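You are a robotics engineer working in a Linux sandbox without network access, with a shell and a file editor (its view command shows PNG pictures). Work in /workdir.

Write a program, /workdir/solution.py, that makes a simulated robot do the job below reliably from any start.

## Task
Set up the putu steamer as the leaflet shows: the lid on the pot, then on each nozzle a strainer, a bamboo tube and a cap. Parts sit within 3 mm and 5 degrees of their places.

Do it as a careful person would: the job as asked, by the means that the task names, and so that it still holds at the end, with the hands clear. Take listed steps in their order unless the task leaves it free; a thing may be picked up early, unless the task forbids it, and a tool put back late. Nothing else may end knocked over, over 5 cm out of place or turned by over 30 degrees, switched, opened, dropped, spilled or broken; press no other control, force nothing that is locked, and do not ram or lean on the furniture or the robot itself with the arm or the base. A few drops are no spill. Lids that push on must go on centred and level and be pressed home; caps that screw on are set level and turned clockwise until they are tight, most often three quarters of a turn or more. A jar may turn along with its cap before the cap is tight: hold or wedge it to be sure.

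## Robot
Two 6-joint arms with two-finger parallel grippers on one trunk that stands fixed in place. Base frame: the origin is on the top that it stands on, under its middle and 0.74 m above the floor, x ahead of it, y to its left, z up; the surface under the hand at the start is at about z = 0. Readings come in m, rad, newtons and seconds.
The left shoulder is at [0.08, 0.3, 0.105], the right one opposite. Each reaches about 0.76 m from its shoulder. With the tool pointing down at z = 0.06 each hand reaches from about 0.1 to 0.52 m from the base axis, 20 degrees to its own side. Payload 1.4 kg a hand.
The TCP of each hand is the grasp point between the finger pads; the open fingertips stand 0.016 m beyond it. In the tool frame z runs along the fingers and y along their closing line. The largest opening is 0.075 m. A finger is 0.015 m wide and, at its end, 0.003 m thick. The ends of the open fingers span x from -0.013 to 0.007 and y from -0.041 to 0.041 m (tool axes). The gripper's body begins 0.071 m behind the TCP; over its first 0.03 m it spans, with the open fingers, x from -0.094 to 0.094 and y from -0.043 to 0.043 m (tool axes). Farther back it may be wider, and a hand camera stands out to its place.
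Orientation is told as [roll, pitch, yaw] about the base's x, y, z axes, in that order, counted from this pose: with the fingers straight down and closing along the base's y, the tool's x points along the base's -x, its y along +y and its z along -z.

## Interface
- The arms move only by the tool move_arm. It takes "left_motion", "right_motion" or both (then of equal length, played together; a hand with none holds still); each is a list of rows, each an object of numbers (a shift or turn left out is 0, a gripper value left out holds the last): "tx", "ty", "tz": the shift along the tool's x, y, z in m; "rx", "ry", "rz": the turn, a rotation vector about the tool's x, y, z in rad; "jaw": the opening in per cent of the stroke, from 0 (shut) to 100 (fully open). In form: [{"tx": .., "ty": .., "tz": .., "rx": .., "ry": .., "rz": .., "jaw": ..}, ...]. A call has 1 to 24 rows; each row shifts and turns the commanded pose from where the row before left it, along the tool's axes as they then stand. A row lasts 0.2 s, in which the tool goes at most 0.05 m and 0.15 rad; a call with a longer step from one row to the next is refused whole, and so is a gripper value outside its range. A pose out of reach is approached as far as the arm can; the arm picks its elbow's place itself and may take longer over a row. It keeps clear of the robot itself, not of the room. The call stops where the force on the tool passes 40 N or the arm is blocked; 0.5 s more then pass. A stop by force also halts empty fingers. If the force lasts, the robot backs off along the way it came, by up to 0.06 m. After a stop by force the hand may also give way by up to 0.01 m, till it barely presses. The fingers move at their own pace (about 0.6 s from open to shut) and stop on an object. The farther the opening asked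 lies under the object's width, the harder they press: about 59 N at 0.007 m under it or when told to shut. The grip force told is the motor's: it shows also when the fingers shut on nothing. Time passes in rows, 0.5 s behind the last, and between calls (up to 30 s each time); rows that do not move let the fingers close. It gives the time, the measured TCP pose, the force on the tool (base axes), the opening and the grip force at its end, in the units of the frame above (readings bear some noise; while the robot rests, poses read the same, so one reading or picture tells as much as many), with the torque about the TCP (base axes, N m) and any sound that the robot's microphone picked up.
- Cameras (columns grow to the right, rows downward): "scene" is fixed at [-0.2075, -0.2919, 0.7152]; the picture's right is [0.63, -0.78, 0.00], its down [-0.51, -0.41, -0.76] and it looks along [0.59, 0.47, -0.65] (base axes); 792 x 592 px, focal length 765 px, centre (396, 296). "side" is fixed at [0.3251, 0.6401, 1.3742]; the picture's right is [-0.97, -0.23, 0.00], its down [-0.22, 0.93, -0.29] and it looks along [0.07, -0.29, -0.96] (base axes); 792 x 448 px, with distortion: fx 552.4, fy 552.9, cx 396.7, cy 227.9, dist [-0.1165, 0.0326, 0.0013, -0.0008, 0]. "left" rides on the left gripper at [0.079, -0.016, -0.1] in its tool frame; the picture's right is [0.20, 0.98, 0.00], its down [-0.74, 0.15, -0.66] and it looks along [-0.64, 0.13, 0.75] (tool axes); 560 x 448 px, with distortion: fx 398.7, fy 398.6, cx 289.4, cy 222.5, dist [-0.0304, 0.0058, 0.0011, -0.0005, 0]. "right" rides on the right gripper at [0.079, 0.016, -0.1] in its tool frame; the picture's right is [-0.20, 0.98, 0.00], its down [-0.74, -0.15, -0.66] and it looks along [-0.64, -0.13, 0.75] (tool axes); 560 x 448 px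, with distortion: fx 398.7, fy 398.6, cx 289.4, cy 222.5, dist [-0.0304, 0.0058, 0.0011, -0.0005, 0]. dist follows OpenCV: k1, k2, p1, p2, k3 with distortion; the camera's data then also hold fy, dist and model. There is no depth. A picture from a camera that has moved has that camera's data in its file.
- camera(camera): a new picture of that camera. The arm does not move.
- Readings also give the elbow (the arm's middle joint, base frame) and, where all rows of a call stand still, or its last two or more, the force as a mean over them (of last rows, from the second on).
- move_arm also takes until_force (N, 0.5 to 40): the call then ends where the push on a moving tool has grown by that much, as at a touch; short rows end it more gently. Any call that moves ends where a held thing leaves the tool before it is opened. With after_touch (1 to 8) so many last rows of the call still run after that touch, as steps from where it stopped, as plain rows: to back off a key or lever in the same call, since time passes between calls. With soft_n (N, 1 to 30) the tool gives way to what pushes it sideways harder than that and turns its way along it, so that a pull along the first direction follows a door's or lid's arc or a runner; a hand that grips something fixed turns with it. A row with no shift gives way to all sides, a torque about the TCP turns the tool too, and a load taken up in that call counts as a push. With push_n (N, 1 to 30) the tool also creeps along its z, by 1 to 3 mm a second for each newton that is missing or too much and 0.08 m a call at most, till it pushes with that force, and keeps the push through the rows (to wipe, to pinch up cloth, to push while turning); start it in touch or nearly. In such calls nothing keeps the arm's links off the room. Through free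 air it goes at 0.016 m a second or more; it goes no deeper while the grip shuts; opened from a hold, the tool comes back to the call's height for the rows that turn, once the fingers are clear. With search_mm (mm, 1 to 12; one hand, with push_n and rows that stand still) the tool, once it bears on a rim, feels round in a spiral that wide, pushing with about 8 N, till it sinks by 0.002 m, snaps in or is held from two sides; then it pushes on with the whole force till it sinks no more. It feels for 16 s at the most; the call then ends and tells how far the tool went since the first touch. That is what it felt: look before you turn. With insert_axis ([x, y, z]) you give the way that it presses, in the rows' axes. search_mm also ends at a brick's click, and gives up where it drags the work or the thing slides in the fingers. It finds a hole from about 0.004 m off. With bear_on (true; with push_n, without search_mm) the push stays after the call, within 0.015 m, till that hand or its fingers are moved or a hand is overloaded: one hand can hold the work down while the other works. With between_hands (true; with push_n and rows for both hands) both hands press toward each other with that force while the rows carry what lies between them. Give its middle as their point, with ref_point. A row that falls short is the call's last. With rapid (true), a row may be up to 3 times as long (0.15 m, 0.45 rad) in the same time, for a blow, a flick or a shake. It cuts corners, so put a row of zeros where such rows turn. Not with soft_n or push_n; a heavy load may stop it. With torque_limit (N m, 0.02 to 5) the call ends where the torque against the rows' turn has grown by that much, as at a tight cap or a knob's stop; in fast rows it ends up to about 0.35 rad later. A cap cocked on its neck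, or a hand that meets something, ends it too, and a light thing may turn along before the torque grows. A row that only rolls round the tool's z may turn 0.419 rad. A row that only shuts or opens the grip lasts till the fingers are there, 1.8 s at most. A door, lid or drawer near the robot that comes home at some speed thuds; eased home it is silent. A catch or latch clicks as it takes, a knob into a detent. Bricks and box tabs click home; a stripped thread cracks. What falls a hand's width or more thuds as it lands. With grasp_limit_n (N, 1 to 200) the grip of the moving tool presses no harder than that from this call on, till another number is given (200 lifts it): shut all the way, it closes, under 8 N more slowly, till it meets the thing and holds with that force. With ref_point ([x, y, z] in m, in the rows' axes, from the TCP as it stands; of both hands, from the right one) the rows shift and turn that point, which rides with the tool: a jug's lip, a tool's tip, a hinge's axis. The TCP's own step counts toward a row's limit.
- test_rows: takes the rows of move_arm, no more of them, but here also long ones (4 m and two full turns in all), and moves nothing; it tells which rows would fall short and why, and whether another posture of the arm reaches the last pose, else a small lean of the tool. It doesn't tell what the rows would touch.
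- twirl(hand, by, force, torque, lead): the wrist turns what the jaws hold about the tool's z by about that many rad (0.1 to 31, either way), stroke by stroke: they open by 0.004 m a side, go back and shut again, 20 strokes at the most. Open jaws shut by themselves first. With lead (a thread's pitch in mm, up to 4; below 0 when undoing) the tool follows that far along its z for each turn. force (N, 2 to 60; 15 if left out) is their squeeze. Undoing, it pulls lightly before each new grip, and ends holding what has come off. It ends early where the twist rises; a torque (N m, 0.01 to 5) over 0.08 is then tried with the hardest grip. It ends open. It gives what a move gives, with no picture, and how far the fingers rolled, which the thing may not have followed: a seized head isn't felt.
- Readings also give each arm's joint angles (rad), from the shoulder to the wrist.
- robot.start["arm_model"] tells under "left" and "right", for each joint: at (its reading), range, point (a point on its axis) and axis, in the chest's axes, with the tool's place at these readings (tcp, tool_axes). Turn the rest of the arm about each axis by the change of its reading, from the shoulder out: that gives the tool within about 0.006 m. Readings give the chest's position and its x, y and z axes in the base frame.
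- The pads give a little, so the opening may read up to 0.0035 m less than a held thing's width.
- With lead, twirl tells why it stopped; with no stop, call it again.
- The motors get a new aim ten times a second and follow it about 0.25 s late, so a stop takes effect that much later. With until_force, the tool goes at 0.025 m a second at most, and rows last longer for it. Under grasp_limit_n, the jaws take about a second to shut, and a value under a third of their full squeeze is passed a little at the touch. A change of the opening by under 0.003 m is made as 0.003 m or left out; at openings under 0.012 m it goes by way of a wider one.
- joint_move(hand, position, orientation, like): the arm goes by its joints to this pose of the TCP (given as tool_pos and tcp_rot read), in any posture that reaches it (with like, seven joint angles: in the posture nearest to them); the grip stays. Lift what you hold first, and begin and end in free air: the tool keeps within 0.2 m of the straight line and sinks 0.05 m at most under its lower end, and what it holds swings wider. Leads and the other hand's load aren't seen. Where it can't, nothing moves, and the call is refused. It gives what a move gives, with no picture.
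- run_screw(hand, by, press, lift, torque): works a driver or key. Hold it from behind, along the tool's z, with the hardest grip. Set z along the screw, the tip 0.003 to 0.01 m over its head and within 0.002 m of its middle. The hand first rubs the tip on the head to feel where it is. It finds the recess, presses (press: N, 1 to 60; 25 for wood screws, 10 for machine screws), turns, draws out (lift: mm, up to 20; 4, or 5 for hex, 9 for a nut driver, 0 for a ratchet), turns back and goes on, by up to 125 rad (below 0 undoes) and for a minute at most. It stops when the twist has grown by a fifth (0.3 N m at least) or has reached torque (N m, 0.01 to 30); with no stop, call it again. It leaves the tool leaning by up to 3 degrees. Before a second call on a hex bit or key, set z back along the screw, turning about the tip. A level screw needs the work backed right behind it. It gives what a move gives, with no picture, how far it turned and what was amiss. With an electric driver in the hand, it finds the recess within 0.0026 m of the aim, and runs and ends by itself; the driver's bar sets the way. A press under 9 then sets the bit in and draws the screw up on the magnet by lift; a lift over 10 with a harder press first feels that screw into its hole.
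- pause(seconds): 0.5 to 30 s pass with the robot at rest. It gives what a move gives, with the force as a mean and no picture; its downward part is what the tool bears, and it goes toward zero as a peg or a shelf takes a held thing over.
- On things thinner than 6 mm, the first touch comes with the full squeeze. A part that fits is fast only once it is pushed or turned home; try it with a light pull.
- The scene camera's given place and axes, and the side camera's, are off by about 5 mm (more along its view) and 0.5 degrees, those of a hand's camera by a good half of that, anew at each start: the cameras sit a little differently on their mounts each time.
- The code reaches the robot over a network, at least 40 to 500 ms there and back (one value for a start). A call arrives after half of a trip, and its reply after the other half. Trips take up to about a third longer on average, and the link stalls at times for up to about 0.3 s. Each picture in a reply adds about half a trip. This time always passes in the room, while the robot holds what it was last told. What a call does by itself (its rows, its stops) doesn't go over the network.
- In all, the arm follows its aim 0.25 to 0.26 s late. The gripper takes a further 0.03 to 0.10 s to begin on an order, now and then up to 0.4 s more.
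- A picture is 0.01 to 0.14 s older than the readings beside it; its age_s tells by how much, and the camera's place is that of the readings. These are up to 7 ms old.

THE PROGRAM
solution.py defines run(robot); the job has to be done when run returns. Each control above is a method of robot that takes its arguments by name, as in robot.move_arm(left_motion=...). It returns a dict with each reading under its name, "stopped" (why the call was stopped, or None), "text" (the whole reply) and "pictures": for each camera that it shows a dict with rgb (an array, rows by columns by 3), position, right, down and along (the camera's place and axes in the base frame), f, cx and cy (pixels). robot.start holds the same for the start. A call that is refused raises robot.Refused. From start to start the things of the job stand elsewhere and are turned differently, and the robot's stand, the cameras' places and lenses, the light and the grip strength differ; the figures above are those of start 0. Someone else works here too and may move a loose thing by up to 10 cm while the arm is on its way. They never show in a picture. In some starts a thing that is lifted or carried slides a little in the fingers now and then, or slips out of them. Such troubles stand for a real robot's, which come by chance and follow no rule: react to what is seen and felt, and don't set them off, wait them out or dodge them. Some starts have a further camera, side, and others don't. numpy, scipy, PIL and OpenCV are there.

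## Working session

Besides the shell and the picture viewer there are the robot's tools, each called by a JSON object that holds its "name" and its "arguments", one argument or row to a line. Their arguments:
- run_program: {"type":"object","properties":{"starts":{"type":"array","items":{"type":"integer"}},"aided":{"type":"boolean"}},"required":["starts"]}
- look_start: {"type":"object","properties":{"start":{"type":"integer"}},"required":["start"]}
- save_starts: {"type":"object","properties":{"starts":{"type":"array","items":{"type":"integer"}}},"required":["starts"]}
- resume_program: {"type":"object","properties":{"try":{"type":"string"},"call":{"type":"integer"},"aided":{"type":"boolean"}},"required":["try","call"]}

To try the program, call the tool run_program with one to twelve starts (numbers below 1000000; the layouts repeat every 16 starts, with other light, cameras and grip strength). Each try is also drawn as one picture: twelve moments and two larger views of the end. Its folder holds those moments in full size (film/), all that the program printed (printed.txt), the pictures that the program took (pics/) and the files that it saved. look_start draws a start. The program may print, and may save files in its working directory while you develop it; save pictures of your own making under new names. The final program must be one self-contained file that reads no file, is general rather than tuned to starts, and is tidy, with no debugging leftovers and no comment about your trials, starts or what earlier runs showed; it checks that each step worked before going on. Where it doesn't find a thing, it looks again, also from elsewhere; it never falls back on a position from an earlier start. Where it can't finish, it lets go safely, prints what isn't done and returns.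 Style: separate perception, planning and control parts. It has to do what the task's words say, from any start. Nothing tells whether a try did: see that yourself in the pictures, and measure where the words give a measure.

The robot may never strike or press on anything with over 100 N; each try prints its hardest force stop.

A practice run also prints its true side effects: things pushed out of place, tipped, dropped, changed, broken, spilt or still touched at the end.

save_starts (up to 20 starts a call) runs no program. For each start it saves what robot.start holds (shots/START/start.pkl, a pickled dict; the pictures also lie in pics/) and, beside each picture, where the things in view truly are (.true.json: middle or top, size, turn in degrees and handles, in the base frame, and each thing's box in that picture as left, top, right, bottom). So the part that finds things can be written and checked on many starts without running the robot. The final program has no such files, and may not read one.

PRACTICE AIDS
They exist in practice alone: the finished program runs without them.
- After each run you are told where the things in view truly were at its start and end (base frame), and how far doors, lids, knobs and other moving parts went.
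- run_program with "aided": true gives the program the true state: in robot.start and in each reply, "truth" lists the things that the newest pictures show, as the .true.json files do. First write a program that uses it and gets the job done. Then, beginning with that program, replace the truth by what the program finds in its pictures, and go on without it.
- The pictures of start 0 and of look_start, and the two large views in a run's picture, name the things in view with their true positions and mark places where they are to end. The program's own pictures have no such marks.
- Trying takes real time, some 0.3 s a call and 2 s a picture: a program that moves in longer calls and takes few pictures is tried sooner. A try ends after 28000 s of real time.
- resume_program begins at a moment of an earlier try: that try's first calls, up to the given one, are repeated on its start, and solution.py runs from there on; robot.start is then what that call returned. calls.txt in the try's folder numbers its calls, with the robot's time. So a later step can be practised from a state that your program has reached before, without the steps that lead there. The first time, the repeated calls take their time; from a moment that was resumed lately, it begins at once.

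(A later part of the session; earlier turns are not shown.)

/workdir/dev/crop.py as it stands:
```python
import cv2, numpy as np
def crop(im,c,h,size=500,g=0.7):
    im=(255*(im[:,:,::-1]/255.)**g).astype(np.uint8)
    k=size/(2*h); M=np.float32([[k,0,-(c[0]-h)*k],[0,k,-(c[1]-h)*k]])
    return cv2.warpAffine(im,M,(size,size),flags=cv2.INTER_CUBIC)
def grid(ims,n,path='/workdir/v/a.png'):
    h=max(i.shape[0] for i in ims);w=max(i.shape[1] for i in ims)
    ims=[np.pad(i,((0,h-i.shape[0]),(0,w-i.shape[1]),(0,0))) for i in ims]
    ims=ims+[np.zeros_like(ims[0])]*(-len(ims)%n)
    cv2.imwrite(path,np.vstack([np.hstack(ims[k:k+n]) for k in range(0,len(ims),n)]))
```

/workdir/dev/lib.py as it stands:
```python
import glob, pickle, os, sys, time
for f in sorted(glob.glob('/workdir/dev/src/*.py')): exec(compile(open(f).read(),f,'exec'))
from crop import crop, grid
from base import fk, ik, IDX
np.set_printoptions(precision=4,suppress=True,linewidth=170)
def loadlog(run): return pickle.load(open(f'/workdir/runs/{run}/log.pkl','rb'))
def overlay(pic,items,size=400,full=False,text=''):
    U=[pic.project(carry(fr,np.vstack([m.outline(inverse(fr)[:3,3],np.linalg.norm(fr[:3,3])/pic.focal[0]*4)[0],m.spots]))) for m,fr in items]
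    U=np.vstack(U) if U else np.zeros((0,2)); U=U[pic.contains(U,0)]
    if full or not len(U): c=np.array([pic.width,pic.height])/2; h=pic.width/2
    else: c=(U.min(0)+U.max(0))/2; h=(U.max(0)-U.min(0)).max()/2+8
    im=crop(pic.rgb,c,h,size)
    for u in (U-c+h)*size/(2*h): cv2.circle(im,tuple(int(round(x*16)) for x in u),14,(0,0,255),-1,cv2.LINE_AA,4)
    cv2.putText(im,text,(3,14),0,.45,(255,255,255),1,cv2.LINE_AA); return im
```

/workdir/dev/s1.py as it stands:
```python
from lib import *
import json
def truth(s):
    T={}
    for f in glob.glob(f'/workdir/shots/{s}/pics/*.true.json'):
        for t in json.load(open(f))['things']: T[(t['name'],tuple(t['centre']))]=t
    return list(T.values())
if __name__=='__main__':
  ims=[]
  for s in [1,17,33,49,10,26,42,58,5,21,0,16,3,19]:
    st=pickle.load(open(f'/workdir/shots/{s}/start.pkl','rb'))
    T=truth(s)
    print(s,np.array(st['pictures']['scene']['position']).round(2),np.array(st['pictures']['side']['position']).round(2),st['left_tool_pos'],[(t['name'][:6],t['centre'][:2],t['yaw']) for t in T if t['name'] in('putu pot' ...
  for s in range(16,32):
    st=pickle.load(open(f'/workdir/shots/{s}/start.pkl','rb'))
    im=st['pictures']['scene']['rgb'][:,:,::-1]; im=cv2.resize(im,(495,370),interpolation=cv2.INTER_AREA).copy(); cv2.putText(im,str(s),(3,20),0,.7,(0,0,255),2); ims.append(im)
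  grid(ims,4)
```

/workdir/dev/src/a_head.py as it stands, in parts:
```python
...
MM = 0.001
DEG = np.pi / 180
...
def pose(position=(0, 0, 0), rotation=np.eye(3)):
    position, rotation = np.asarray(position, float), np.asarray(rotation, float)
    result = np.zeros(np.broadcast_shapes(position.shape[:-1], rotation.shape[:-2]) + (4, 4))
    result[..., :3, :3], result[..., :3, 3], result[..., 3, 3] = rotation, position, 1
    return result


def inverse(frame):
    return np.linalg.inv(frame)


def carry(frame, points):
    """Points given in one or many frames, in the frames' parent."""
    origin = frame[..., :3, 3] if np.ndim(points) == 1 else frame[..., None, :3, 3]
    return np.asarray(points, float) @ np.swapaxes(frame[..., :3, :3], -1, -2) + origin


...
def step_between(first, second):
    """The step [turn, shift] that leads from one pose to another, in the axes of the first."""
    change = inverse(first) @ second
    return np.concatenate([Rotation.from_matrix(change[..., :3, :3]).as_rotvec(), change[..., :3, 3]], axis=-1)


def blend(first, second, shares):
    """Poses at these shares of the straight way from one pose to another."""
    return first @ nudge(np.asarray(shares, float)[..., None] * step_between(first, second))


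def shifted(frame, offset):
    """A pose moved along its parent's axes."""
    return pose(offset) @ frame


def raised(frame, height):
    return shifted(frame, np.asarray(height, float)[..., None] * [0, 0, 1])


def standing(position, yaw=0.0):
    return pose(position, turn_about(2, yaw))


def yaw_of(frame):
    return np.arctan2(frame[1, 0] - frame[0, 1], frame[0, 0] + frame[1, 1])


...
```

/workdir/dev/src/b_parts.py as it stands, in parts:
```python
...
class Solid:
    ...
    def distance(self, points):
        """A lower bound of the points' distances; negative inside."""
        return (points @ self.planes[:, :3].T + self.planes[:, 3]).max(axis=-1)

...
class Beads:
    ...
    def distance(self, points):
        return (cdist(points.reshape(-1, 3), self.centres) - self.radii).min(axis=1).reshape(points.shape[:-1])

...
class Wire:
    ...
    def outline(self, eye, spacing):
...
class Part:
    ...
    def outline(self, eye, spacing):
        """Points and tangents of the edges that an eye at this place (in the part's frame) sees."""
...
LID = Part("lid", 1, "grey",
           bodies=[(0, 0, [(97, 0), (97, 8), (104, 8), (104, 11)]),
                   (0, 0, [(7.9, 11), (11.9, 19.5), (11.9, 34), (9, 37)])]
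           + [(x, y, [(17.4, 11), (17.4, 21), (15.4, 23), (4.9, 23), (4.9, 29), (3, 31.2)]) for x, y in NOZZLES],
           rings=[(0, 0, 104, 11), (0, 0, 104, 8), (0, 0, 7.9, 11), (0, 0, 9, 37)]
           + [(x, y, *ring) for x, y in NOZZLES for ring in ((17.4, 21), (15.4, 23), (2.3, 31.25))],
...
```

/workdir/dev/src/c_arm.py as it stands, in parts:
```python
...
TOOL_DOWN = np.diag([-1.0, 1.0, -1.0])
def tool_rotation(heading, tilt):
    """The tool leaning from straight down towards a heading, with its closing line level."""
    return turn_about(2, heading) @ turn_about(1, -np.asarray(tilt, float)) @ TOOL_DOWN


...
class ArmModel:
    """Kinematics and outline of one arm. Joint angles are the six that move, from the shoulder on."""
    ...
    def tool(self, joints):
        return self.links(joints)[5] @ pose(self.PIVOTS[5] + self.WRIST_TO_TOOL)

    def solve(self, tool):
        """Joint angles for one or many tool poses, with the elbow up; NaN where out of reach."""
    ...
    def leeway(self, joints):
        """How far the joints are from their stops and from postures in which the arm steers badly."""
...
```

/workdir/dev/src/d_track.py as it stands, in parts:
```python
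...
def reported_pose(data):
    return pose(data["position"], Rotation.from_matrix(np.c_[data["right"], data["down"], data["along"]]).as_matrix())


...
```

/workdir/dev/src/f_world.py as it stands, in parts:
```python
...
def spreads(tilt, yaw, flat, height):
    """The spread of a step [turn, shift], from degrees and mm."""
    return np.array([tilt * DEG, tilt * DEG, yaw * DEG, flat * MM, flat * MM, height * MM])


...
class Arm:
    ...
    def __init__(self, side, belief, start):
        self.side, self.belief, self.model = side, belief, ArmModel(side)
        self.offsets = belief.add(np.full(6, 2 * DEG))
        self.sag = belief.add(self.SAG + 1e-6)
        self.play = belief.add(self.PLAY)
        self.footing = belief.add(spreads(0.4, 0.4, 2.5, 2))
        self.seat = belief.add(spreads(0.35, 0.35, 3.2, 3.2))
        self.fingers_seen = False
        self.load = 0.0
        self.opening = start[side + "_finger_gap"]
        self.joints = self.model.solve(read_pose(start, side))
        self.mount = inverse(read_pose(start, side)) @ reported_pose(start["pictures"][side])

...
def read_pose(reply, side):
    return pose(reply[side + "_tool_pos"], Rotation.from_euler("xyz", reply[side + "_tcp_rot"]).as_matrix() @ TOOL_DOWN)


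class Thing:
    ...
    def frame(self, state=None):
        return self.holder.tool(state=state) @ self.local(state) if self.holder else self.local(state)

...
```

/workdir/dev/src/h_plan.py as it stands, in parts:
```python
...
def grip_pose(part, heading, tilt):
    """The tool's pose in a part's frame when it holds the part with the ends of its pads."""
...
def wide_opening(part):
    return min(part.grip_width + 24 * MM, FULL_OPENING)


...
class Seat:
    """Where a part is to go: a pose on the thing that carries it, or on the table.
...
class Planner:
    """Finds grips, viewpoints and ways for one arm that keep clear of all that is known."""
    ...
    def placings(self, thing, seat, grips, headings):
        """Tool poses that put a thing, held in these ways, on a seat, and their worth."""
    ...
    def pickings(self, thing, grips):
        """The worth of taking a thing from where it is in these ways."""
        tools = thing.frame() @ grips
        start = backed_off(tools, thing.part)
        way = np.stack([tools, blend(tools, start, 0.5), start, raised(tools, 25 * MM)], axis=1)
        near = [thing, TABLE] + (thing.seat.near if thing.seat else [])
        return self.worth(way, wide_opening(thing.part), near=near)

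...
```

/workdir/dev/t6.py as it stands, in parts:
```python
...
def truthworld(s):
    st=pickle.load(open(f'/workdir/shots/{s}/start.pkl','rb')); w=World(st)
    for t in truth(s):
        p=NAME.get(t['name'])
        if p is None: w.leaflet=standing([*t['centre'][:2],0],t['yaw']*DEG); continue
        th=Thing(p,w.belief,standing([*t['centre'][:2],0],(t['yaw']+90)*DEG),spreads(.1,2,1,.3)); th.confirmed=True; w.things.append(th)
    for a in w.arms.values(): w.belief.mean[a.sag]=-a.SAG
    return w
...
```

```bash
cd /workdir/dev; cat > t7.py <<'E'
from t6 import *
w=truthworld(0); pl=Planner(w,w.arms['left']); pot=w.of(POT)[0]; lid=w.of(LID)[0]
seat=Seat(pot,standing([0,0,.067],yaw_of(lid.frame())),.008); lid.put(seat.frame(),spreads(1,1,1,1))
S=w.of(STRAINER);Tb=w.of(TUBE)
for k in range(3): S[k].put(Seat(lid,standing([*NOZZLES[k]*MM,.023])).frame(),spreads(1,1,1,1))
th=Tb[0]; seat=Seat(lid,standing([*NOZZLES[0]*MM,.011]),.025,[S[0]])
headings, tilts = (values.ravel() for values in np.meshgrid(HEADINGS, TILTS))
grips = grip_pose(th.part, headings, tilts)
print(th.position)
print(pl.pickings(th,grips).reshape(len(TILTS),-1).max(1))
print(pl.placings(th,seat,grips,0.0)[1].reshape(len(TILTS),-1).max(1))
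tools=th.frame()@grips
j=w.arms['left'].solve(tools); ok=w.arms['left'].model.leeway(j)>.03
c,r=w.arms['left'].outline(j[ok],wide_opening(TUBE))
g=TUBE.distance(carry(inverse(th.frame()),c))-r
print(np.c_[np.degrees(tilts[ok]),g.min(1)*1e3,g.argmin(1)][::8])
E
python t7.py
```

```text
[0.281 0.294 0.   ]
[2.2612 2.219  2.2131 2.2162 2.3496 2.4518 2.4941 2.4929 2.4917 2.4903 2.415  2.3657 2.3338 2.3147 2.2395 2.0951]
[-1. -1. -1. -1. -1. -1. -1. -1. -1. -1. -1. -1. -1. -1. -1. -1.]
[[-20.      12.0295  27.    ]
 [-20.      12.0295  27.    ]
 [-20.      12.0295   4.    ]
 [-15.      12.0048  32.    ]
 [-15.      12.0048  32.    ]
 [-15.      12.0048   9.    ]
 [-10.      12.0209   9.    ]
 [-10.      12.0209  32.    ]
 [-10.      12.0209   9.    ]
 [ -5.      12.0078  24.    ]
 [ -5.      12.0078  24.    ]
 [ -5.      12.0078   1.    ]
 [  0.      12.      24.    ]
 [  0.      12.       1.    ]
 [  5.      12.0078   1.    ]
 [  5.      12.0078  24.    ]
 [  5.      12.0078   1.    ]
 [ 10.      12.0296  27.    ]
 [ 10.      12.0296   4.    ]
 [ 15.      12.0079   7.    ]
 [ 15.      12.0079  30.    ]
 [ 15.      12.0079   7.    ]
 [ 20.      12.0006  30.    ]
 [ 20.      12.0006   7.    ]
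 [ 25.      12.018   27.    ]
 [ 25.      12.018    4.    ]
 [ 30.      12.0112  27.    ]
 [ 30.      12.0112  27.    ]
 [ 35.      12.0046   4.    ]
 [ 35.      12.0046  27.    ]
 [ 40.      12.0004   4.    ]
 [ 40.      12.0004  27.    ]
 [ 45.      12.0017  27.    ]
 [ 45.      12.0017   4.    ]
 [ 50.      12.0181  31.    ]
 [ 55.      12.0314  23.    ]]
```

```bash
cd /workdir/dev; cat > t8.py <<'E'
from lib import *
m=ArmModel('left')
log=loadlog('005_start0'); st=log[0][1]; mount=inverse(read_pose(st,'left'))@reported_pose(st['pictures']['left'])
last=None
for tag,r,k in log[1:]:
    if 'q' in k:
        q=k['q']; j=m.solve(read_pose(r,'left')); dq=q-last if last is not None else q*0; last=q
        print(f"{tag:6s} {r['time_s']:6.1f}",'dq',np.degrees(dq).round(0),'err',np.degrees(j-q).round(2),'mm',((m.tool(j)-m.tool(q))[:3,3]*1e3).round(1),end='')
        if tag in 'oa': print()
    elif r.get('pictures'):
        j2=m.solve(reported_pose(r['pictures']['left'])@inverse(mount)); print('  then',np.degrees(j2-j).round(2))
E
python t8.py | cut -c1-200; cat ../runs/005_start0/calls.txt | head -8
```

```text
a         1.4 dq [-0. -0.  0.  0.  0. -0.] err [ 0.17 -0.02 -0.59  0.59  0.08 -0.05] mm [-0.6 -0.7  2.6]
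p         2.9 dq [-29.  23. -16.  22. -21. -66.] err [-0.03 -0.6   0.76 -0.84  0.29  0.26] mm [-0.5  0.8 -0.3]  then [ 0.03  0.51 -0.7   0.73 -0.15 -0.07]
p         5.0 dq [ 54. -19.   9.   3.  40.  97.] err [-0.03  0.08 -0.01 -0.3  -0.04  0.14] mm [ 1.3 -0.5 -0.2]  then [ 0.06  0.13 -0.09  0.05  0.08  0.05]
p         7.5 dq [ -75.    2.    3.   -1.  -55. -109.] err [ 0.02  0.22 -0.21  0.36  0.17 -0.19] mm [-0.5 -0.1 -0.3]  then [ 0.04 -0.22  0.13 -0.17 -0.04  0.31]
p        10.2 dq [ 99.   1.  -0. -10.  74. 150.] err [-0.02  0.28 -0.12  0.04 -0.17 -0.1 ] mm [ 0.2 -0.6 -0.9]  then [-0.   -0.01  0.03  0.08  0.05  0.08]
p        12.8 dq [ -87.  -20.   20.   -2.  -67. -121.] err [ 0.35  0.14 -0.17  0.36  0.5   0.1 ] mm [-0.8 -0.7 -0.3]  then [ 0.01 -0.12  0.04 -0.14 -0.    0.18]
p        15.2 dq [69.  5. -4.  3. 44. 85.] err [-0.2  -0.24  0.45 -0.48 -0.34 -0.12] mm [ 0.1 -0.3 -1.2]  then [-0.01  0.11 -0.17  0.07  0.01  0.05]
p        17.5 dq [-35.  50. -47.  -4. -33. -68.] err [ 0.02  0.15  0.2  -0.39  0.2   0.14] mm [ 0.9  0.6 -1.9]  then [-0.09 -0.02 -0.03 -0.06  0.04  0.01]
p        19.8 dq [ 17. -70.  66. -21.  32.  40.] err [ 0.23  0.07 -0.14  0.34  0.44  0.22] mm [-0.8  0.3  0. ]  then [-0.3   0.05 -0.11  0.07 -0.17 -0.01]
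p        22.2 dq [-23.  68. -73.  32. -22. -60.] err [ 0.11 -0.41  1.29 -0.91  0.15  0.  ] mm [-0.3 -0.4 -2.8]  then [ 0.12 -0.01 -0.7   0.13  0.08  0.17]
p        24.4 dq [  3. -33.  50. -26.  -0.  39.] err [-0.31  0.59 -0.5   0.46  0.04 -0.18] mm [ 0.2  2.  -0.7]  then [ 0.12 -0.02  0.02 -0.12  0.07  0.12]
p        26.3 dq [-19.  14. -15.  16. -10. -45.] err [ 0.1  -0.34  0.41 -0.63  0.26 -0.  ] mm [0.6 0.6 0. ]  then [ 0.02 -0.09  0.07 -0.19  0.03  0.15]
p        28.5 dq [ 55. -29.  14.   7.  37.  98.] err [-0.18  0.42 -0.35 -0.01 -0.21  0.16] mm [ 1.5 -0.7  0.3]  then [ 0.03  0.06 -0.09  0.05 -0.01  0.05]
p        30.3 dq [20. -6.  2.  7. 14. 15.] err [-0.31  0.12 -0.14 -0.1  -0.19 -0.16] mm [ 0.8 -0.1  0.3]  then [ 0.09  0.04 -0.03  0.04  0.04  0.09]
p        32.7 dq [-73.  -2.  15. -23. -57. -86.] err [-0.01  0.29 -0.37  0.46  0.03 -0.22] mm [-0.3  0.1  0.5]  then [ 0.11  0.01 -0.   -0.19  0.19  0.23]
p        35.1 dq [73.  4. -6. 15. 57. 90.] err [ 0.14  0.25  0.21 -0.01 -0.01  0.33] mm [-0.5 -0.3 -1.7]  then [-0.02  0.14 -0.09  0.05  0.06  0.07]
p        37.1 dq [-45. -12.  10. -17. -35. -57.] err [ 0.08 -0.05 -0.05  0.16  0.17  0.01] mm [-0.5  0.2  0.2]  then [ 0.02  0.08 -0.1   0.05  0.08  0.06]
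p        39.1 dq [ 32.  23. -25.   4.  27.  48.] err [ 0.2  -0.4   0.44 -0.19  0.17 -0.02] mm [-1.2  0.1 -0.4]  then [-0.23  0.29 -0.18  0.04 -0.05  0.04]
p        41.3 dq [ -55.   32.  -24.   17.  -43. -105.] err [ 0.01 -0.26  0.12 -0.07  0.21 -0.15] mm [-0.5  0.4  0.8]  then [ 0.01  0.05 -0.12 -0.11  0.01  0.11]
p        43.5 dq [  8. -53.  46. -28.  -1.  44.] err [-0.42  0.47 -0.4   0.45 -0.15 -0.25] mm [-0.1  1.4  0. ]  then [ 0.14 -0.01 -0.01 -0.05  0.12  0.05]
p        45.2 dq [  4. -11.   6.   3.   6.   6.] err [-0.27  0.35 -0.32 -0.05 -0.51 -0.31] mm [1.3 0.  1.4]  then [-0.15  0.05 -0.1   0.05 -0.04 -0.09]
p        47.6 dq [  2.  82. -79.  29.  16. -52.] err [-0.2  -0.02  0.53 -0.31 -0.27  0.11] mm [-0.6  0.6 -2.3]  then [ 0.07 -0.22  0.53 -0.3  -0.05  0.08]
p        49.8 dq [ -7. -50.  52. -17. -12.  33.] err [ 0.3   0.58 -1.14  0.75  0.36 -0.23] mm [1.3 0.3 2.7]  then [-0.08 -0.27  0.83 -0.31  0.09  0.06]
p        51.9 dq [ 19.  41. -33.  -6.  14.  31.] err [-0.01 -0.16  0.57 -0.42 -0.23 -0.29] mm [-0.5 -0.4 -1.5]  then [-0.14  0.12 -0.14  0.06 -0.08 -0.02]
o        53.9 dq [3. 0. 0. 0. 0. 0.] err [ 0.04 -0.11 -0.02  0.24 -0.1   0.18] mm [-1.  -0.7  0.7]
b        55.7 dq [-3.  0.  0.  0.  0.  0.] err [ 0.22 -0.06  0.19 -0.01 -0.07 -0.18] mm [-0.7 -1.8 -0.5]  then [ 0.03  0.04 -0.06 -0.04  0.14  0.11]
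o        57.7 dq [-3.  0.  0.  0.  0.  0.] err [ 0.14 -0.09 -0.12  0.09  0.07 -0.1 ] mm [ 0.1 -0.8  1.2]
b        59.5 dq [3. 0. 0. 0. 0. 0.] err [-0.14 -0.07 -0.04 -0.06  0.07  0.17] mm [0.4 1.1 0.8]  then [-0.02  0.   -0.03  0.    0.09  0.01]
o        61.5 dq [0. 3. 0. 0. 0. 0.] err [-0.16 -0.18 -0.02 -0.03  0.06  0.16] mm [0.3 1.2 1.4]
b        63.4 dq [ 0. -3.  0.  0.  0.  0.] err [-0.05  0.24  0.34 -0.18  0.02  0.04] mm [-0.5  0.4 -3.4]  then [ 0.01  0.04 -0.09  0.07  0.08  0.01]
o        65.3 dq [ 0. -3.  0.  0.  0.  0.] err [-0.1   0.71 -0.13  0.16  0.05  0.1 ] mm [ 0.3  0.8 -4.7]
b        67.2 dq [0. 3. 0. 0. 0. 0.] err [-0.07 -0.18  0.11 -0.16  0.01  0.03] mm [0.2 0.5 0.9]  then [ 0.01  0.03 -0.12  0.15  0.08 -0.  ]
o        69.4 dq [0. 0. 3. 0. 0. 0.] err [-0.15 -0.02 -0.41 -0.03 -0.11  0.  ] mm [1.8 0.8 2.2]
b        71.2 dq [ 0.  0. -3.  0.  0.  0.] err [-0.08  0.2  -0.56  0.53  0.08 -0.09] mm [-0.   0.9  1. ]  then [-0.03  0.06 -0.06 -0.04  0.07  0.06]
o        73.2 dq [ 0.  0. -3.  0.  0.  0.] err [ 0.06  0.25 -0.19  0.1   0.25  0.04] mm [ 0.4  0.2 -1. ]
b        75.1 dq [0. 0. 3. 0. 0. 0.] err [-0.19  0.39 -0.7   0.14 -0.04 -0.09] mm [2.2 1.4 0.7]  then [ 0.05 -0.04  0.12 -0.16  0.1   0.09]
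o        77.1 dq [0. 0. 0. 7. 0. 0.] err [-0.23  0.35 -0.18 -0.06 -0.   -0.01] mm [ 1.   1.6 -1.5]
b        79.0 dq [ 0.  0.  0. -7.  0.  0.] err [-0.14 -0.02  0.56 -0.37 -0.01 -0.04] mm [-0.6  1.  -2.5]  then [ 0.04  0.07 -0.13  0.06  0.13  0.03]
o        81.0 dq [ 0.  0.  0. -7.  0.  0.] err [ 0.02 -0.14  0.19  0.18  0.2   0.15] mm [-1.5  0.3 -0.2]
b        82.8 dq [0. 0. 0. 7. 0. 0.] err [-0.01  0.15 -0.44 -0.11  0.03  0.08] mm [2.2 0.1 1.3]  then [-0.01  0.08 -0.17  0.03  0.11  0.06]
o        84.8 dq [0. 0. 0. 0. 7. 0.] err [-0.11  0.2  -0.53  0.36 -0.09  0.2 ] mm [0.6 0.4 1. ]
b        86.7 dq [ 0.  0.  0.  0. -7.  0.] err [-0.06  0.22 -0.09 -0.19  0.39 -0.02] mm [ 1.2  1.6 -1. ]  then [ 0.02  0.07 -0.09  0.02  0.05  0.04]
o        88.7 dq [ 0.  0.  0.  0. -7.  0.] err [-0.03  0.05  0.02  0.04  0.29  0.01] mm [-0.2  1.  -0.6]
b        90.6 dq [0. 0. 0. 0. 7. 0.] err [-0.03  0.15 -0.24  0.21 -0.27 -0.1 ] mm [ 0.1 -0.5 -0. ]  then [ 0.01  0.06 -0.21  0.15  0.07  0.06]
o        92.7 dq [0. 0. 0. 0. 0. 7.] err [-0.15  0.17 -0.09 -0.08 -0.09 -0.12] mm [ 0.7  1.  -0.7]
b        94.6 dq [ 0.  0.  0.  0.  0. -7.] err [ 0.03  0.25 -0.32  0.24  0.13  0.33] mm [ 0.3 -0.1 -0.4]  then [-0.02 -0.02  0.02 -0.02  0.05 -0.01]
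o        96.6 dq [ 0.  0.  0.  0.  0. -7.] err [-0.11  0.11  0.36 -0.34 -0.06  0.  ] mm [ 0.1  0.7 -2.4]
b        98.4 dq [0. 0. 0. 0. 0. 7.] err [ 0.    0.22  0.19 -0.19  0.05 -0.17] mm [ 0.1  0.2 -2.5]  then [ 0.06 -0.11  0.15 -0.14  0.1   0.08]
1 1.4 s joint_move
2 2.9 s joint_move
3 3.2 s camera
4 5.0 s joint_move
5 5.4 s camera
6 7.5 s joint_move
7 7.8 s camera
8 10.2 s joint_move
```

```bash
cd /workdir/dev; cat > e5.py <<'E'
import pickle
def run(robot):
    m=ArmModel('left'); log=[]; S={}
    def rec(tag,r,q):
        log.append((tag,r['time_s'],q.copy(),m.solve(read_pose(r,'left')),r['left_wrist_force'],r['left_finger_gap'],r['stopped'])); return r
    def jm(tag,T):
        q=m.solve(T); S['T']=T
        rec(tag,robot.joint_move(hand='left',position=T[:3,3].tolist(),orientation=Rotation.from_matrix(T[:3,:3]@TOOL_DOWN).as_euler('xyz').tolist(),like=np.insert(q,2,0).tolist()),q)
    def lin(tag,T,n,still=0,**k):
        sh=(1-np.cos(np.linspace(0,np.pi,n+1)))/2; P=blend(S['T'],T,sh); st=step_between(P[:-1],P[1:]); S['T']=T
        rows=[dict(zip(('rx','ry','rz','tx','ty','tz'),map(float,s))) for s in st]+[{}]*still
        rec(tag,robot.move_arm(left_motion=rows,**k),m.solve(T))
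    def wait(n,s=.5):
        for i in range(n): rec('w',robot.pause(seconds=s),m.solve(S['T']))
    def jaw(v,**k): rec('jaw',robot.move_arm(left_motion=[{'jaw':v}],**k),m.solve(S['T']))
    rng=np.random.default_rng(0)
    def steps(T0):
        for size in (1,2,4):
            for i in range(7):
                lin('s%d'%size,shifted(T0,rng.normal(size=3)*size*MM),1,2)
    try:
        lid=np.array([t['centre'] for t in robot.start['truth'] if t['name']=='nozzle lid'][0])
        T=pose([.38,.2,.16],tool_rotation(-.3,.3)); jm('a',T); wait(5); wait(2,3)
        lin('dn',raised(T,-.03),4); wait(4); lin('up',T,4); wait(4); steps(T)
        G=standing([*lid[:2],0])@grip_pose(LID,0.,25*DEG)
        lin('over',raised(G,.12),10); wait(2); lin('grip',G,6); wait(2); jaw(0); wait(1)
        lin('lift',raised(G,.06),6); wait(5); wait(2,3)
        lin('lift',raised(G,.15),6); wait(4)
        T=pose([.38,.25,.19],tool_rotation(-.2,25*DEG)); lin('carry',T,10); wait(4); lin('dn',raised(T,-.02),4); wait(4); lin('up',T,4); wait(4); steps(T)
    finally: pickle.dump(log,open('log.pkl','wb'))
E
cat src/a_head.py src/b_parts.py src/c_arm.py src/d_track.py src/f_world.py src/g_view.py src/h_plan.py e5.py > ../solution.py
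```

```text
(no output)
```

{"name": "run_program", "arguments": {
  "starts": [0,16],
  "aided": true
}}

```text
start 0: the program ran to its end; ended at 151 s after 96 calls; force stops 0; side effects: none; picture: runs/007_start0/film.png
truly, at the start (base frame, m): putu pot middle [0.366, 0.125, 0.038], turned -50.0 degrees; nozzle lid middle [0.602, 0.298, 0.019], turned -137.0 degrees; brass strainer middle [0.419, 0.329, 0.007], turned -87.0 degrees; bamboo tube middle [0.281, 0.294, 0.04], turned 68.0 degrees; wooden cap middle [0.199, 0.242, 0.015], turned 131.0 degrees; brass strainer middle [0.443, 0.421, 0.007], turned 110.0 degrees; bamboo tube middle [0.457, -0.025, 0.04], turned 98.0 degrees; wooden cap middle [0.352, -0.198, 0.015], turned 115.0 degrees; brass strainer middle [0.547, 0.448, 0.007], turned 150.0 degrees; bamboo tube middle [0.171, -0.041, 0.04], turned -98.0 degrees; wooden cap middle [0.237, -0.108, 0.015], turned -82.0 degrees; steamer leaflet middle [0.647, -0.081, 0.133], turned -139.0 degrees
truly, at the end (base frame, m): putu pot middle [0.366, 0.125, 0.038], turned -50.0 degrees; nozzle lid middle [0.602, 0.298, 0.019], turned -137.0 degrees; brass strainer middle [0.419, 0.329, 0.007], turned -87.0 degrees; bamboo tube middle [0.281, 0.294, 0.04], turned 68.0 degrees; wooden cap middle [0.199, 0.242, 0.015], turned 131.0 degrees; brass strainer middle [0.443, 0.421, 0.007], turned 110.0 degrees; bamboo tube middle [0.457, -0.025, 0.04], turned 98.0 degrees; wooden cap middle [0.352, -0.198, 0.015], turned 115.0 degrees; brass strainer middle [0.547, 0.448, 0.007], turned 150.0 degrees; bamboo tube middle [0.171, -0.041, 0.04], turned -98.0 degrees; wooden cap middle [0.237, -0.108, 0.015], turned -82.0 degrees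; steamer leaflet middle [0.647, -0.081, 0.133], turned -139.0 degrees

start 16: the program ran to its end; ended at 132 s after 96 calls; force stops 0; side effects: none; picture: runs/007_start16/film.png
truly, at the start (base frame, m): putu pot middle [0.366, 0.125, 0.038], turned -50.0 degrees; nozzle lid middle [0.602, 0.298, 0.019], turned -137.0 degrees; brass strainer middle [0.419, 0.329, 0.007], turned -87.0 degrees; bamboo tube middle [0.281, 0.294, 0.04], turned 68.0 degrees; wooden cap middle [0.199, 0.242, 0.015], turned 131.0 degrees; brass strainer middle [0.443, 0.421, 0.007], turned 110.0 degrees; bamboo tube middle [0.457, -0.025, 0.04], turned 98.0 degrees; wooden cap middle [0.352, -0.198, 0.015], turned 115.0 degrees; brass strainer middle [0.547, 0.448, 0.007], turned 150.0 degrees; bamboo tube middle [0.171, -0.041, 0.04], turned -98.0 degrees; wooden cap middle [0.237, -0.108, 0.015], turned -82.0 degrees; steamer leaflet middle [0.647, -0.081, 0.133], turned -139.0 degrees
truly, at the end (base frame, m): putu pot middle [0.366, 0.125, 0.038], turned -50.0 degrees; nozzle lid middle [0.602, 0.298, 0.019], turned -137.0 degrees; brass strainer middle [0.419, 0.329, 0.007], turned -87.0 degrees; bamboo tube middle [0.281, 0.294, 0.04], turned 68.0 degrees; wooden cap middle [0.199, 0.242, 0.015], turned 131.0 degrees; brass strainer middle [0.443, 0.421, 0.007], turned 110.0 degrees; bamboo tube middle [0.457, -0.025, 0.04], turned 98.0 degrees; wooden cap middle [0.352, -0.198, 0.015], turned 115.0 degrees; brass strainer middle [0.547, 0.448, 0.007], turned 150.0 degrees; bamboo tube middle [0.171, -0.041, 0.04], turned -98.0 degrees; wooden cap middle [0.237, -0.108, 0.015], turned -82.0 degrees; steamer leaflet middle [0.647, -0.081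, 0.133], turned -139.0 degrees
```

```bash
cd /workdir/dev; cat > t8.py <<'E'
from lib import *
m=ArmModel('left')
log=loadlog(sys.argv[1]); last=None
for tag,t,q,j,f,g,stop in log:
    T,C=m.tool(j),m.tool(q); d=(C-last)[:3,3]*1e3 if last is not None else np.zeros(3); last=C
    print(f"{tag:6s} {t:6.1f}",'cmd',d.round(1),'err',np.degrees(j-q).round(2),'mm',((T-C)[:3,3]*1e3).round(1),f,g,stop or '')
E
python t8.py 007_start0 | cut -c1-170
```

```text
a         1.1 cmd [0. 0. 0.] err [-0.06 -0.22 -0.2   0.02 -0.16  0.22] mm [ 0.3 -0.4  2.2] [1.2, -0.6, 0.8] 0.075 
w         2.5 cmd [0. 0. 0.] err [ 0.01 -0.23 -0.17 -0.   -0.12  0.17] mm [ 0.2 -0.6  2.1] [0.8, -0.3, 0.5] 0.075 
w         3.9 cmd [0. 0. 0.] err [ 0.01 -0.24 -0.14 -0.03 -0.12  0.17] mm [ 0.2 -0.6  2. ] [0.3, 0.1, 0.9] 0.075 
w         5.2 cmd [0. 0. 0.] err [ 0.01 -0.24 -0.14 -0.03 -0.12  0.17] mm [ 0.2 -0.6  2. ] [0.4, 0.0, 1.4] 0.075 
w         6.6 cmd [0. 0. 0.] err [ 0.01 -0.24 -0.11 -0.05 -0.12  0.17] mm [ 0.2 -0.6  1.9] [-0.7, 0.3, 0.8] 0.075 
w         8.0 cmd [0. 0. 0.] err [ 0.01 -0.26 -0.09 -0.05 -0.11  0.18] mm [ 0.1 -0.6  1.9] [0.4, -0.7, 0.1] 0.075 
w        11.8 cmd [0. 0. 0.] err [-0.   -0.22 -0.1  -0.03 -0.12  0.16] mm [ 0.1 -0.5  1.7] [0.5, -0.8, 0.4] 0.075 
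w        15.7 cmd [0. 0. 0.] err [-0.02 -0.22 -0.12 -0.   -0.13  0.14] mm [ 0.1 -0.4  1.8] [0.1, -1.4, 1.2] 0.075 
dn       17.4 cmd [ -0.   0. -30.] err [ 0.08 -0.04  0.1   0.05 -0.1   0.24] mm [-0.9 -0.7 -0.3] [2.4, -1.9, 1.1] 0.075 
w        18.7 cmd [0. 0. 0.] err [ 0.07  0.    0.07  0.1  -0.16  0.23] mm [-1.  -0.8 -0.4] [0.6, -0.3, 0.2] 0.075 
w        20.1 cmd [0. 0. 0.] err [ 0.07  0.    0.07  0.1  -0.16  0.23] mm [-1.  -0.8 -0.4] [0.4, -0.2, 0.4] 0.075 
w        21.5 cmd [0. 0. 0.] err [ 0.08 -0.02  0.1   0.1  -0.16  0.24] mm [-1.1 -0.8 -0.4] [0.8, -0.7, 0.9] 0.075 
w        22.8 cmd [0. 0. 0.] err [ 0.08 -0.02  0.12  0.07 -0.16  0.24] mm [-1.1 -0.8 -0.5] [0.3, 0.4, 0.4] 0.075 
up       24.5 cmd [ 0. -0. 30.] err [ 0.21 -0.33  0.4  -0.3  -0.05  0.2 ] mm [-0.9 -1.3  0. ] [-3.9, 2.2, -2.9] 0.075 
w        25.9 cmd [0. 0. 0.] err [ 0.03 -0.3   0.31 -0.3  -0.07  0.14] mm [-0.3 -0.4  0.3] [-0.5, -1.4, -0.2] 0.075 
w        27.2 cmd [0. 0. 0.] err [ 0.03 -0.3   0.31 -0.3  -0.07  0.14] mm [-0.3 -0.4  0.3] [-1.0, 0.6, -0.5] 0.075 
w        28.6 cmd [0. 0. 0.] err [ 0.03 -0.3   0.29 -0.27 -0.07  0.14] mm [-0.3 -0.4  0.4] [-1.0, 0.6, -0.9] 0.075 
w        30.0 cmd [0. 0. 0.] err [ 0.02 -0.28  0.26 -0.27 -0.07  0.13] mm [-0.2 -0.4  0.4] [-0.7, 0.8, -0.5] 0.075 
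s1       31.4 cmd [ 0.1 -0.1  0.6] err [ 0.01 -0.36  0.5  -0.43 -0.08  0.12] mm [-0.4 -0.3 -0.2] [-1.4, 0.6, -0.5] 0.075 
s1       32.9 cmd [-0.  -0.4 -0.3] err [-0.06 -0.37  0.42 -0.34 -0.1   0.06] mm [-0.4  0.1  0.1] [-1.4, 0.8, -1.2] 0.075 
s1       34.3 cmd [ 1.2  1.5 -1.1] err [ 0.12 -0.43  0.34 -0.14 -0.06  0.17] mm [-1.3 -0.6  0.8] [-1.5, 0.2, -1.0] 0.075 
s1       35.8 cmd [-2.6 -1.6  0.7] err [-0.06 -0.08  0.03 -0.19 -0.13 -0.06] mm [ 0.6 -0.2  0.4] [0.6, -0.3, 0.9] 0.075 
s1       37.2 cmd [-1.1  0.4 -1.3] err [-0.04  0.25  0.04 -0.   -0.09 -0.09] mm [ 0.1  0.  -1.6] [0.2, -1.0, 0.8] 0.075 
s1       38.7 cmd [ 1.6 -0.3  0.9] err [ 0.01 -0.2   0.71 -0.34 -0.11  0.01] mm [-1.4  0.  -2.2] [-0.6, -0.1, -0.7] 0.075 
s1       40.1 cmd [1.1 1.6 0.2] err [ 0.09 -0.31  0.65 -0.34 -0.05  0.2 ] mm [-1.4 -0.4 -1.3] [-1.0, 0.1, -0.6] 0.075 
s2       41.6 cmd [ 2.3 -2.4  0.8] err [-0.12 -0.4   0.42 -0.31 -0.17 -0.17] mm [-0.4  0.5  0.3] [-0.9, 0.3, -0.1] 0.075 
s2       43.1 cmd [-0.9  1.5 -2.2] err [ 0.02 -0.14 -0.01 -0.07 -0.09  0.07] mm [ 0.1 -0.5  0.9] [0.5, -1.4, -0.4] 0.075 
s2       44.6 cmd [-3.7 -1.1  1.9] err [-0.15  0.4  -0.2  -0.2  -0.16 -0.14] mm [ 2.  -0.1 -1.1] [0.4, 0.2, 1.0] 0.075 
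s2       46.0 cmd [-0.2  0.5 -0.8] err [-0.13  0.34 -0.13 -0.03 -0.12 -0.01] mm [ 1.   0.1 -1.2] [0.9, 0.3, 0.5] 0.075 
s2       47.5 cmd [3.1 0.8 1. ] err [-0.01 -0.21  0.01 -0.21 -0.08  0.1 ] mm [ 0.5 -0.4  1.2] [-0.1, -0.2, -0.8] 0.075 
s2       49.0 cmd [-2.4 -0.7  0.9] err [-0.02  0.23 -0.37 -0.14 -0.12 -0.02] mm [ 2.  -0.8  0.6] [1.2, 0.4, 0.5] 0.075 
s2       50.5 cmd [ 4.3 -2.3  1.5] err [-0.15 -0.32  0.3  -0.26 -0.16 -0.15] mm [-0.1  0.6  0.5] [-1.6, -0.2, 0.0] 0.075 
s4       52.0 cmd [ 2.4  5.6 -2. ] err [ 0.21 -0.26  0.03  0.11  0.08  0.26] mm [-1.2 -0.9  1.2] [-0.3, -0.3, -0.8] 0.075 
s4       53.5 cmd [-6.6  2.7  6.8] err [ 0.06  0.42 -0.1  -0.32  0.15  0.12] mm [ 2.1 -0.6 -1.6] [2.3, -0.8, 0.5] 0.075 
s4       54.9 cmd [ 8.5 -0.6 -6.4] err [-0.   -0.25  0.4   0.02  0.15  0.11] mm [-1.6  0.8 -0.5] [-1.6, -0.8, -0.3] 0.075 
s4       56.3 cmd [-12.   -5.3   1.2] err [-0.19  0.28 -0.    0.24 -0.14 -0.07] mm [-0.5  0.9 -1.6] [2.0, -0.8, 2.3] 0.075 
s4       57.8 cmd [-0.3  1.6 -0.9] err [-0.05  0.25 -0.05  0.2  -0.17  0.01] mm [-0.4 -0.1 -1.2] [1.0, -0.3, 0.5] 0.075 
s4       59.3 cmd [ 7.9 -6.3 -4.4] err [-0.16 -0.43  0.52 -0.04 -0.33 -0.15] mm [-2.   0.7 -0.2] [-1.5, 2.0, -1.5] 0.075 
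s4       60.7 cmd [-4.5  0.1  9.6] err [-0.09  0.23  0.48 -0.26 -0.32 -0.08] mm [-0.5 -0.2 -3.5] [-0.4, 0.6, -0.6] 0.075 
over     63.2 cmd [nan nan nan] err [ 1.7    nan   nan   nan -0.25 -0.83] mm [nan nan nan] [-2.8, 0.7, -0.1] 0.075 
w        64.6 cmd [nan nan nan] err [ 1.72   nan   nan   nan -0.15 -0.67] mm [nan nan nan] [0.4, 0.3, -1.0] 0.075 
w        65.9 cmd [nan nan nan] err [ 1.71   nan   nan   nan -0.16 -0.68] mm [nan nan nan] [-1.5, -0.1, -1.0] 0.075 
grip     67.9 cmd [nan nan nan] err [ 1.69 -7.6  12.76 -4.28 -0.09 -0.7 ] mm [-29.5 -14.6   1.7] [4.8, 0.0, -0.1] 0.075 
w        69.4 cmd [0. 0. 0.] err [ 1.46 -7.64 12.6  -4.37 -0.17 -0.75] mm [-28.3 -12.8   3. ] [3.8, -0.7, 1.6] 0.075 
w        70.8 cmd [0. 0. 0.] err [ 1.46 -7.64 12.6  -4.37 -0.17 -0.75] mm [-28.3 -12.8   3. ] [3.2, -0.4, 1.8] 0.075 
jaw      72.5 cmd [0. 0. 0.] err [ 1.4  -8.09 13.65 -4.96 -0.13 -0.92] mm [-30.1 -11.9   1.8] [0.2, -0.5, -0.1] 0.0 
w        73.8 cmd [0. 0. 0.] err [ 1.4  -8.09 13.65 -4.96 -0.13 -0.92] mm [-30.1 -11.9   1.8] [-0.8, -0.1, 0.5] 0.0 
lift     75.9 cmd [-0.  0. 60.] err [  1.45 -11.09  18.95  -7.44  -0.11  -0.87] mm [-29.6 -12.4   3.3] [-1.7, 0.2, -1.4] 0.0 
w        77.2 cmd [0. 0. 0.] err [  1.45 -11.09  18.95  -7.44  -0.11  -0.87] mm [-29.6 -12.4   3.3] [-1.6, 0.0, -0.5] 0.0 
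w        78.6 cmd [0. 0. 0.] err [  1.45 -11.06  18.9   -7.42  -0.11  -0.87] mm [-29.5 -12.4   3.3] [-2.9, -0.6, -0.5] 0.0 
w        79.9 cmd [0. 0. 0.] err [  1.45 -11.06  18.9   -7.42  -0.11  -0.87] mm [-29.5 -12.4   3.3] [-2.3, 0.2, -0.3] 0.0 
w        81.3 cmd [0. 0. 0.] err [  1.45 -11.06  18.9   -7.42  -0.11  -0.87] mm [-29.5 -12.4   3.3] [-0.9, -0.8, -1.2] 0.0 
w        82.7 cmd [0. 0. 0.] err [  1.45 -11.06  18.9   -7.42  -0.11  -0.87] mm [-29.5 -12.4   3.3] [-1.8, -0.1, -0.4] 0.0 
w        86.6 cmd [0. 0. 0.] err [  1.45 -11.03  18.84  -7.39  -0.11  -0.87] mm [-29.4 -12.4   3.3] [-2.1, 0.4, -0.6] 0.0 
w        90.5 cmd [0. 0. 0.] err [  1.45 -11.03  18.84  -7.39  -0.11  -0.87] mm [-29.4 -12.4   3.3] [-1.8, -0.1, -0.2] 0.0 
lift     92.2 cmd [nan nan nan] err [ 1.52   nan   nan   nan -0.14 -0.84] mm [nan nan nan] [-3.9, 1.0, -1.5] 0.0 
w        93.5 cmd [nan nan nan] err [ 1.56   nan   nan   nan -0.06 -0.84] mm [nan nan nan] [-2.3, 0.3, -1.6] 0.0 
w        94.8 cmd [nan nan nan] err [ 1.52   nan   nan   nan -0.11 -0.79] mm [nan nan nan] [-10.0, -0.1, -7.5] 0.0 
w        96.2 cmd [nan nan nan] err [ 1.52   nan   nan   nan -0.11 -0.79] mm [nan nan nan] [-10.8, -0.6, -7.3] 0.0 
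w        97.5 cmd [nan nan nan] err [ 1.52   nan   nan   nan -0.11 -0.79] mm [nan nan nan] [-10.0, 0.4, -8.5] 0.0 
carry   100.4 cmd [nan nan nan] err [ 1.21 -6.48 10.59 -2.99 -0.37 -0.59] mm [-31.7  -2.1 -21. ] [1.3, -0.5, 1.4] 0.0 
w       101.7 cmd [0. 0. 0.] err [ 1.32 -6.44  9.96 -2.96 -0.37 -0.63] mm [-29.7  -3.  -17.8] [1.8, -0.9, 1.4] 0.0 
w       103.1 cmd [0. 0. 0.] err [ 1.3  -6.43 10.42 -2.97 -0.41 -0.67] mm [-31.2  -2.7 -20.3] [2.4, 0.4, 1.8] 0.0 
w       104.4 cmd [0. 0. 0.] err [ 1.3  -6.43 10.44 -2.99 -0.41 -0.67] mm [-31.2  -2.7 -20.4] [1.3, -0.2, 2.2] 0.0 
w       105.7 cmd [0. 0. 0.] err [ 1.3  -6.46 10.49 -3.01 -0.41 -0.66] mm [-31.3  -2.7 -20.5] [1.4, -0.4, 0.7] 0.0 
dn      107.4 cmd [ -0.   0. -20.] err [ 1.41 -6.13 10.62 -3.29 -0.46 -0.67] mm [-31.9  -3.3 -23.1] [0.6, 0.1, 0.5] 0.0 
w       108.8 cmd [0. 0. 0.] err [ 1.41 -6.13 10.62 -3.29 -0.46 -0.67] mm [-31.9  -3.3 -23.1] [0.5, 0.6, 0.0] 0.0 
w       110.2 cmd [0. 0. 0.] err [ 1.41 -6.13 10.62 -3.29 -0.46 -0.67] mm [-31.9  -3.3 -23.1] [1.1, 1.2, 0.5] 0.0 
w       111.6 cmd [0. 0. 0.] err [ 1.41 -6.13 10.62 -3.29 -0.46 -0.67] mm [-31.9  -3.3 -23.1] [-0.2, -0.6, 0.3] 0.0 
w       112.9 cmd [0. 0. 0.] err [ 1.41 -6.16 10.66 -3.31 -0.46 -0.67] mm [-32.   -3.3 -23.2] [0.5, 0.4, 0.4] 0.0 
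up      114.6 cmd [ 0. -0. 20.] err [ 1.49 -6.97 11.92 -4.05 -0.39 -0.6 ] mm [-32.7  -3.4 -24.7] [-0.6, 0.3, -1.0] 0.0 
w       115.9 cmd [0. 0. 0.] err [ 1.47 -6.97 11.92 -4.05 -0.4  -0.62] mm [-32.7  -3.3 -24.7] [-1.2, 0.5, -1.2] 0.0 
w       117.3 cmd [0. 0. 0.] err [ 1.48 -6.95 11.9  -4.05 -0.39 -0.6 ] mm [-32.6  -3.4 -24.7] [0.3, 0.2, -0.5] 0.0 
w       118.6 cmd [0. 0. 0.] err [ 1.48 -6.94 11.88 -4.03 -0.39 -0.6 ] mm [-32.6  -3.4 -24.6] [-0.7, -0.1, -0.4] 0.0 
w       120.0 cmd [0. 0. 0.] err [ 1.48 -6.94 11.88 -4.03 -0.39 -0.6 ] mm [-32.6  -3.4 -24.6] [0.2, 0.6, -0.7] 0.0 
s1      121.4 cmd [-0.5  0.3 -0.3] err [ 1.53 -6.81 11.66 -3.95 -0.37 -0.56] mm [-32.1  -3.7 -24.2] [-0.3, 0.8, -0.9] 0.0 
s1      122.8 cmd [2.1 1.  0.9] err [ 1.65 -7.17 11.73 -3.84 -0.27 -0.45] mm [-33.2  -4.1 -22.7] [-0.2, 0.3, -0.7] 0.0 
s1      124.3 cmd [-3.8 -1.3  0.1] err [ 1.41 -6.48 11.03 -3.82 -0.42 -0.77] mm [-29.9  -3.4 -22.7] [0.6, -0.8, 0.7] 0.0 
s1      125.7 cmd [ 3.2 -0.7  1.1] err [ 1.45 -6.98 11.68 -3.96 -0.52 -0.73] mm [-32.1  -3.6 -23.2] [-0.5, 0.4, -0.9] 0.0 
s1      127.2 cmd [-2.3 -0.  -0.9] err [ 1.59 -6.39 10.82 -3.71 -0.46 -0.6 ] mm [-29.8  -4.5 -22. ] [0.8, 0.0, 0.3] 0.0 
s1      128.7 cmd [ 1.4  2.7 -0.7] err [ 1.74 -6.62 11.05 -3.59 -0.28 -0.47] mm [-31.3  -4.9 -22.2] [0.5, 0.2, 1.2] 0.0 
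s1      130.1 cmd [-0.7 -2.4 -1.3] err [ 1.45 -6.46 11.   -3.51 -0.5  -0.74] mm [-31.3  -3.6 -22.8] [0.9, 0.8, 0.2] 0.0 
s2      131.6 cmd [-1.9  1.6  2.3] err [ 1.57 -6.26 11.14 -3.75 -0.42 -0.58] mm [-30.4  -4.4 -24.5] [0.6, 0.2, 0.1] 0.0 
s2      133.1 cmd [ 5.1 -2.8  2.2] err [ 1.38 -7.06 11.69 -4.01 -0.56 -0.79] mm [-31.9  -3.3 -22.6] [-0.9, 0.0, -1.2] 0.0 
s2      134.5 cmd [-3.2  4.7 -4.2] err [ 1.71 -6.43 11.21 -3.54 -0.26 -0.51] mm [-31.9  -4.6 -24.1] [0.1, -0.4, 1.1] 0.0 
s2      136.0 cmd [-0.9 -2.6  2.9] err [ 1.53 -6.42 11.57 -3.9  -0.4  -0.68] mm [-31.3  -3.8 -25.7] [0.1, -0.5, -1.2] 0.0 
s2      137.4 cmd [ 1.8 -1.7 -4.7] err [ 1.35 -6.64 10.87 -3.49 -0.51 -0.82] mm [-31.1  -3.  -21.2] [-0.3, 1.0, -0.2] 0.0 
s2      138.9 cmd [-3.1  2.2  4.7] err [ 1.63 -6.16 11.06 -3.66 -0.31 -0.47] mm [-30.4  -4.4 -24.6] [0.4, 1.1, -1.2] 0.0 
s2      140.4 cmd [ 2.5 -3.2 -0.2] err [ 1.51 -6.74 11.42 -3.55 -0.54 -0.68] mm [-32.8  -3.7 -23.5] [-0.4, -0.1, -0.5] 0.0 
s4      141.8 cmd [-4.8 -0.7  0.7] err [ 1.44 -6.47 10.83 -3.63 -0.59 -0.73] mm [-30.   -3.6 -22.1] [1.5, -0.3, 0.7] 0.0 
s4      143.3 cmd [-3.9  4.4 -4.8] err [ 1.88 -6.36 10.46 -2.86 -0.37 -0.35] mm [-32.3  -5.3 -22.1] [0.3, 0.0, 0.2] 0.0 
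s4      144.7 cmd [ 9.4 -1.8  3.1] err [ 1.83 -6.86 11.39 -3.63 -0.35 -0.49] mm [-32.7  -5.1 -22.7] [0.3, -0.3, -0.2] 0.0 
s4      146.2 cmd [ 2.3 -2.7  4.9] err [ 1.69 -6.91 11.51 -3.86 -0.48 -0.51] mm [-31.9  -4.8 -22.3] [-0.5, 1.1, -0.4] 0.0 
s4      147.7 cmd [ 0.1  6.4 -1. ] err [ 1.75 -6.83 11.45 -3.84 -0.27 -0.46] mm [-31.6  -5.2 -22.6] [0.3, 0.1, 1.3] 0.0 
s4      149.2 cmd [ 0.2  0.  -4.4] err [ 1.67 -6.57 10.8  -3.33 -0.25 -0.43] mm [-31.5  -4.8 -21. ] [0.5, -0.5, 0.1] 0.0 
s4      150.6 cmd [-8.9 -3.9 -3.4] err [ 1.49 -6.18 10.85 -3.36 -0.49 -0.6 ] mm [-31.2  -3.7 -24.1] [0.5, 0.8, 1.0] 0.0 
```

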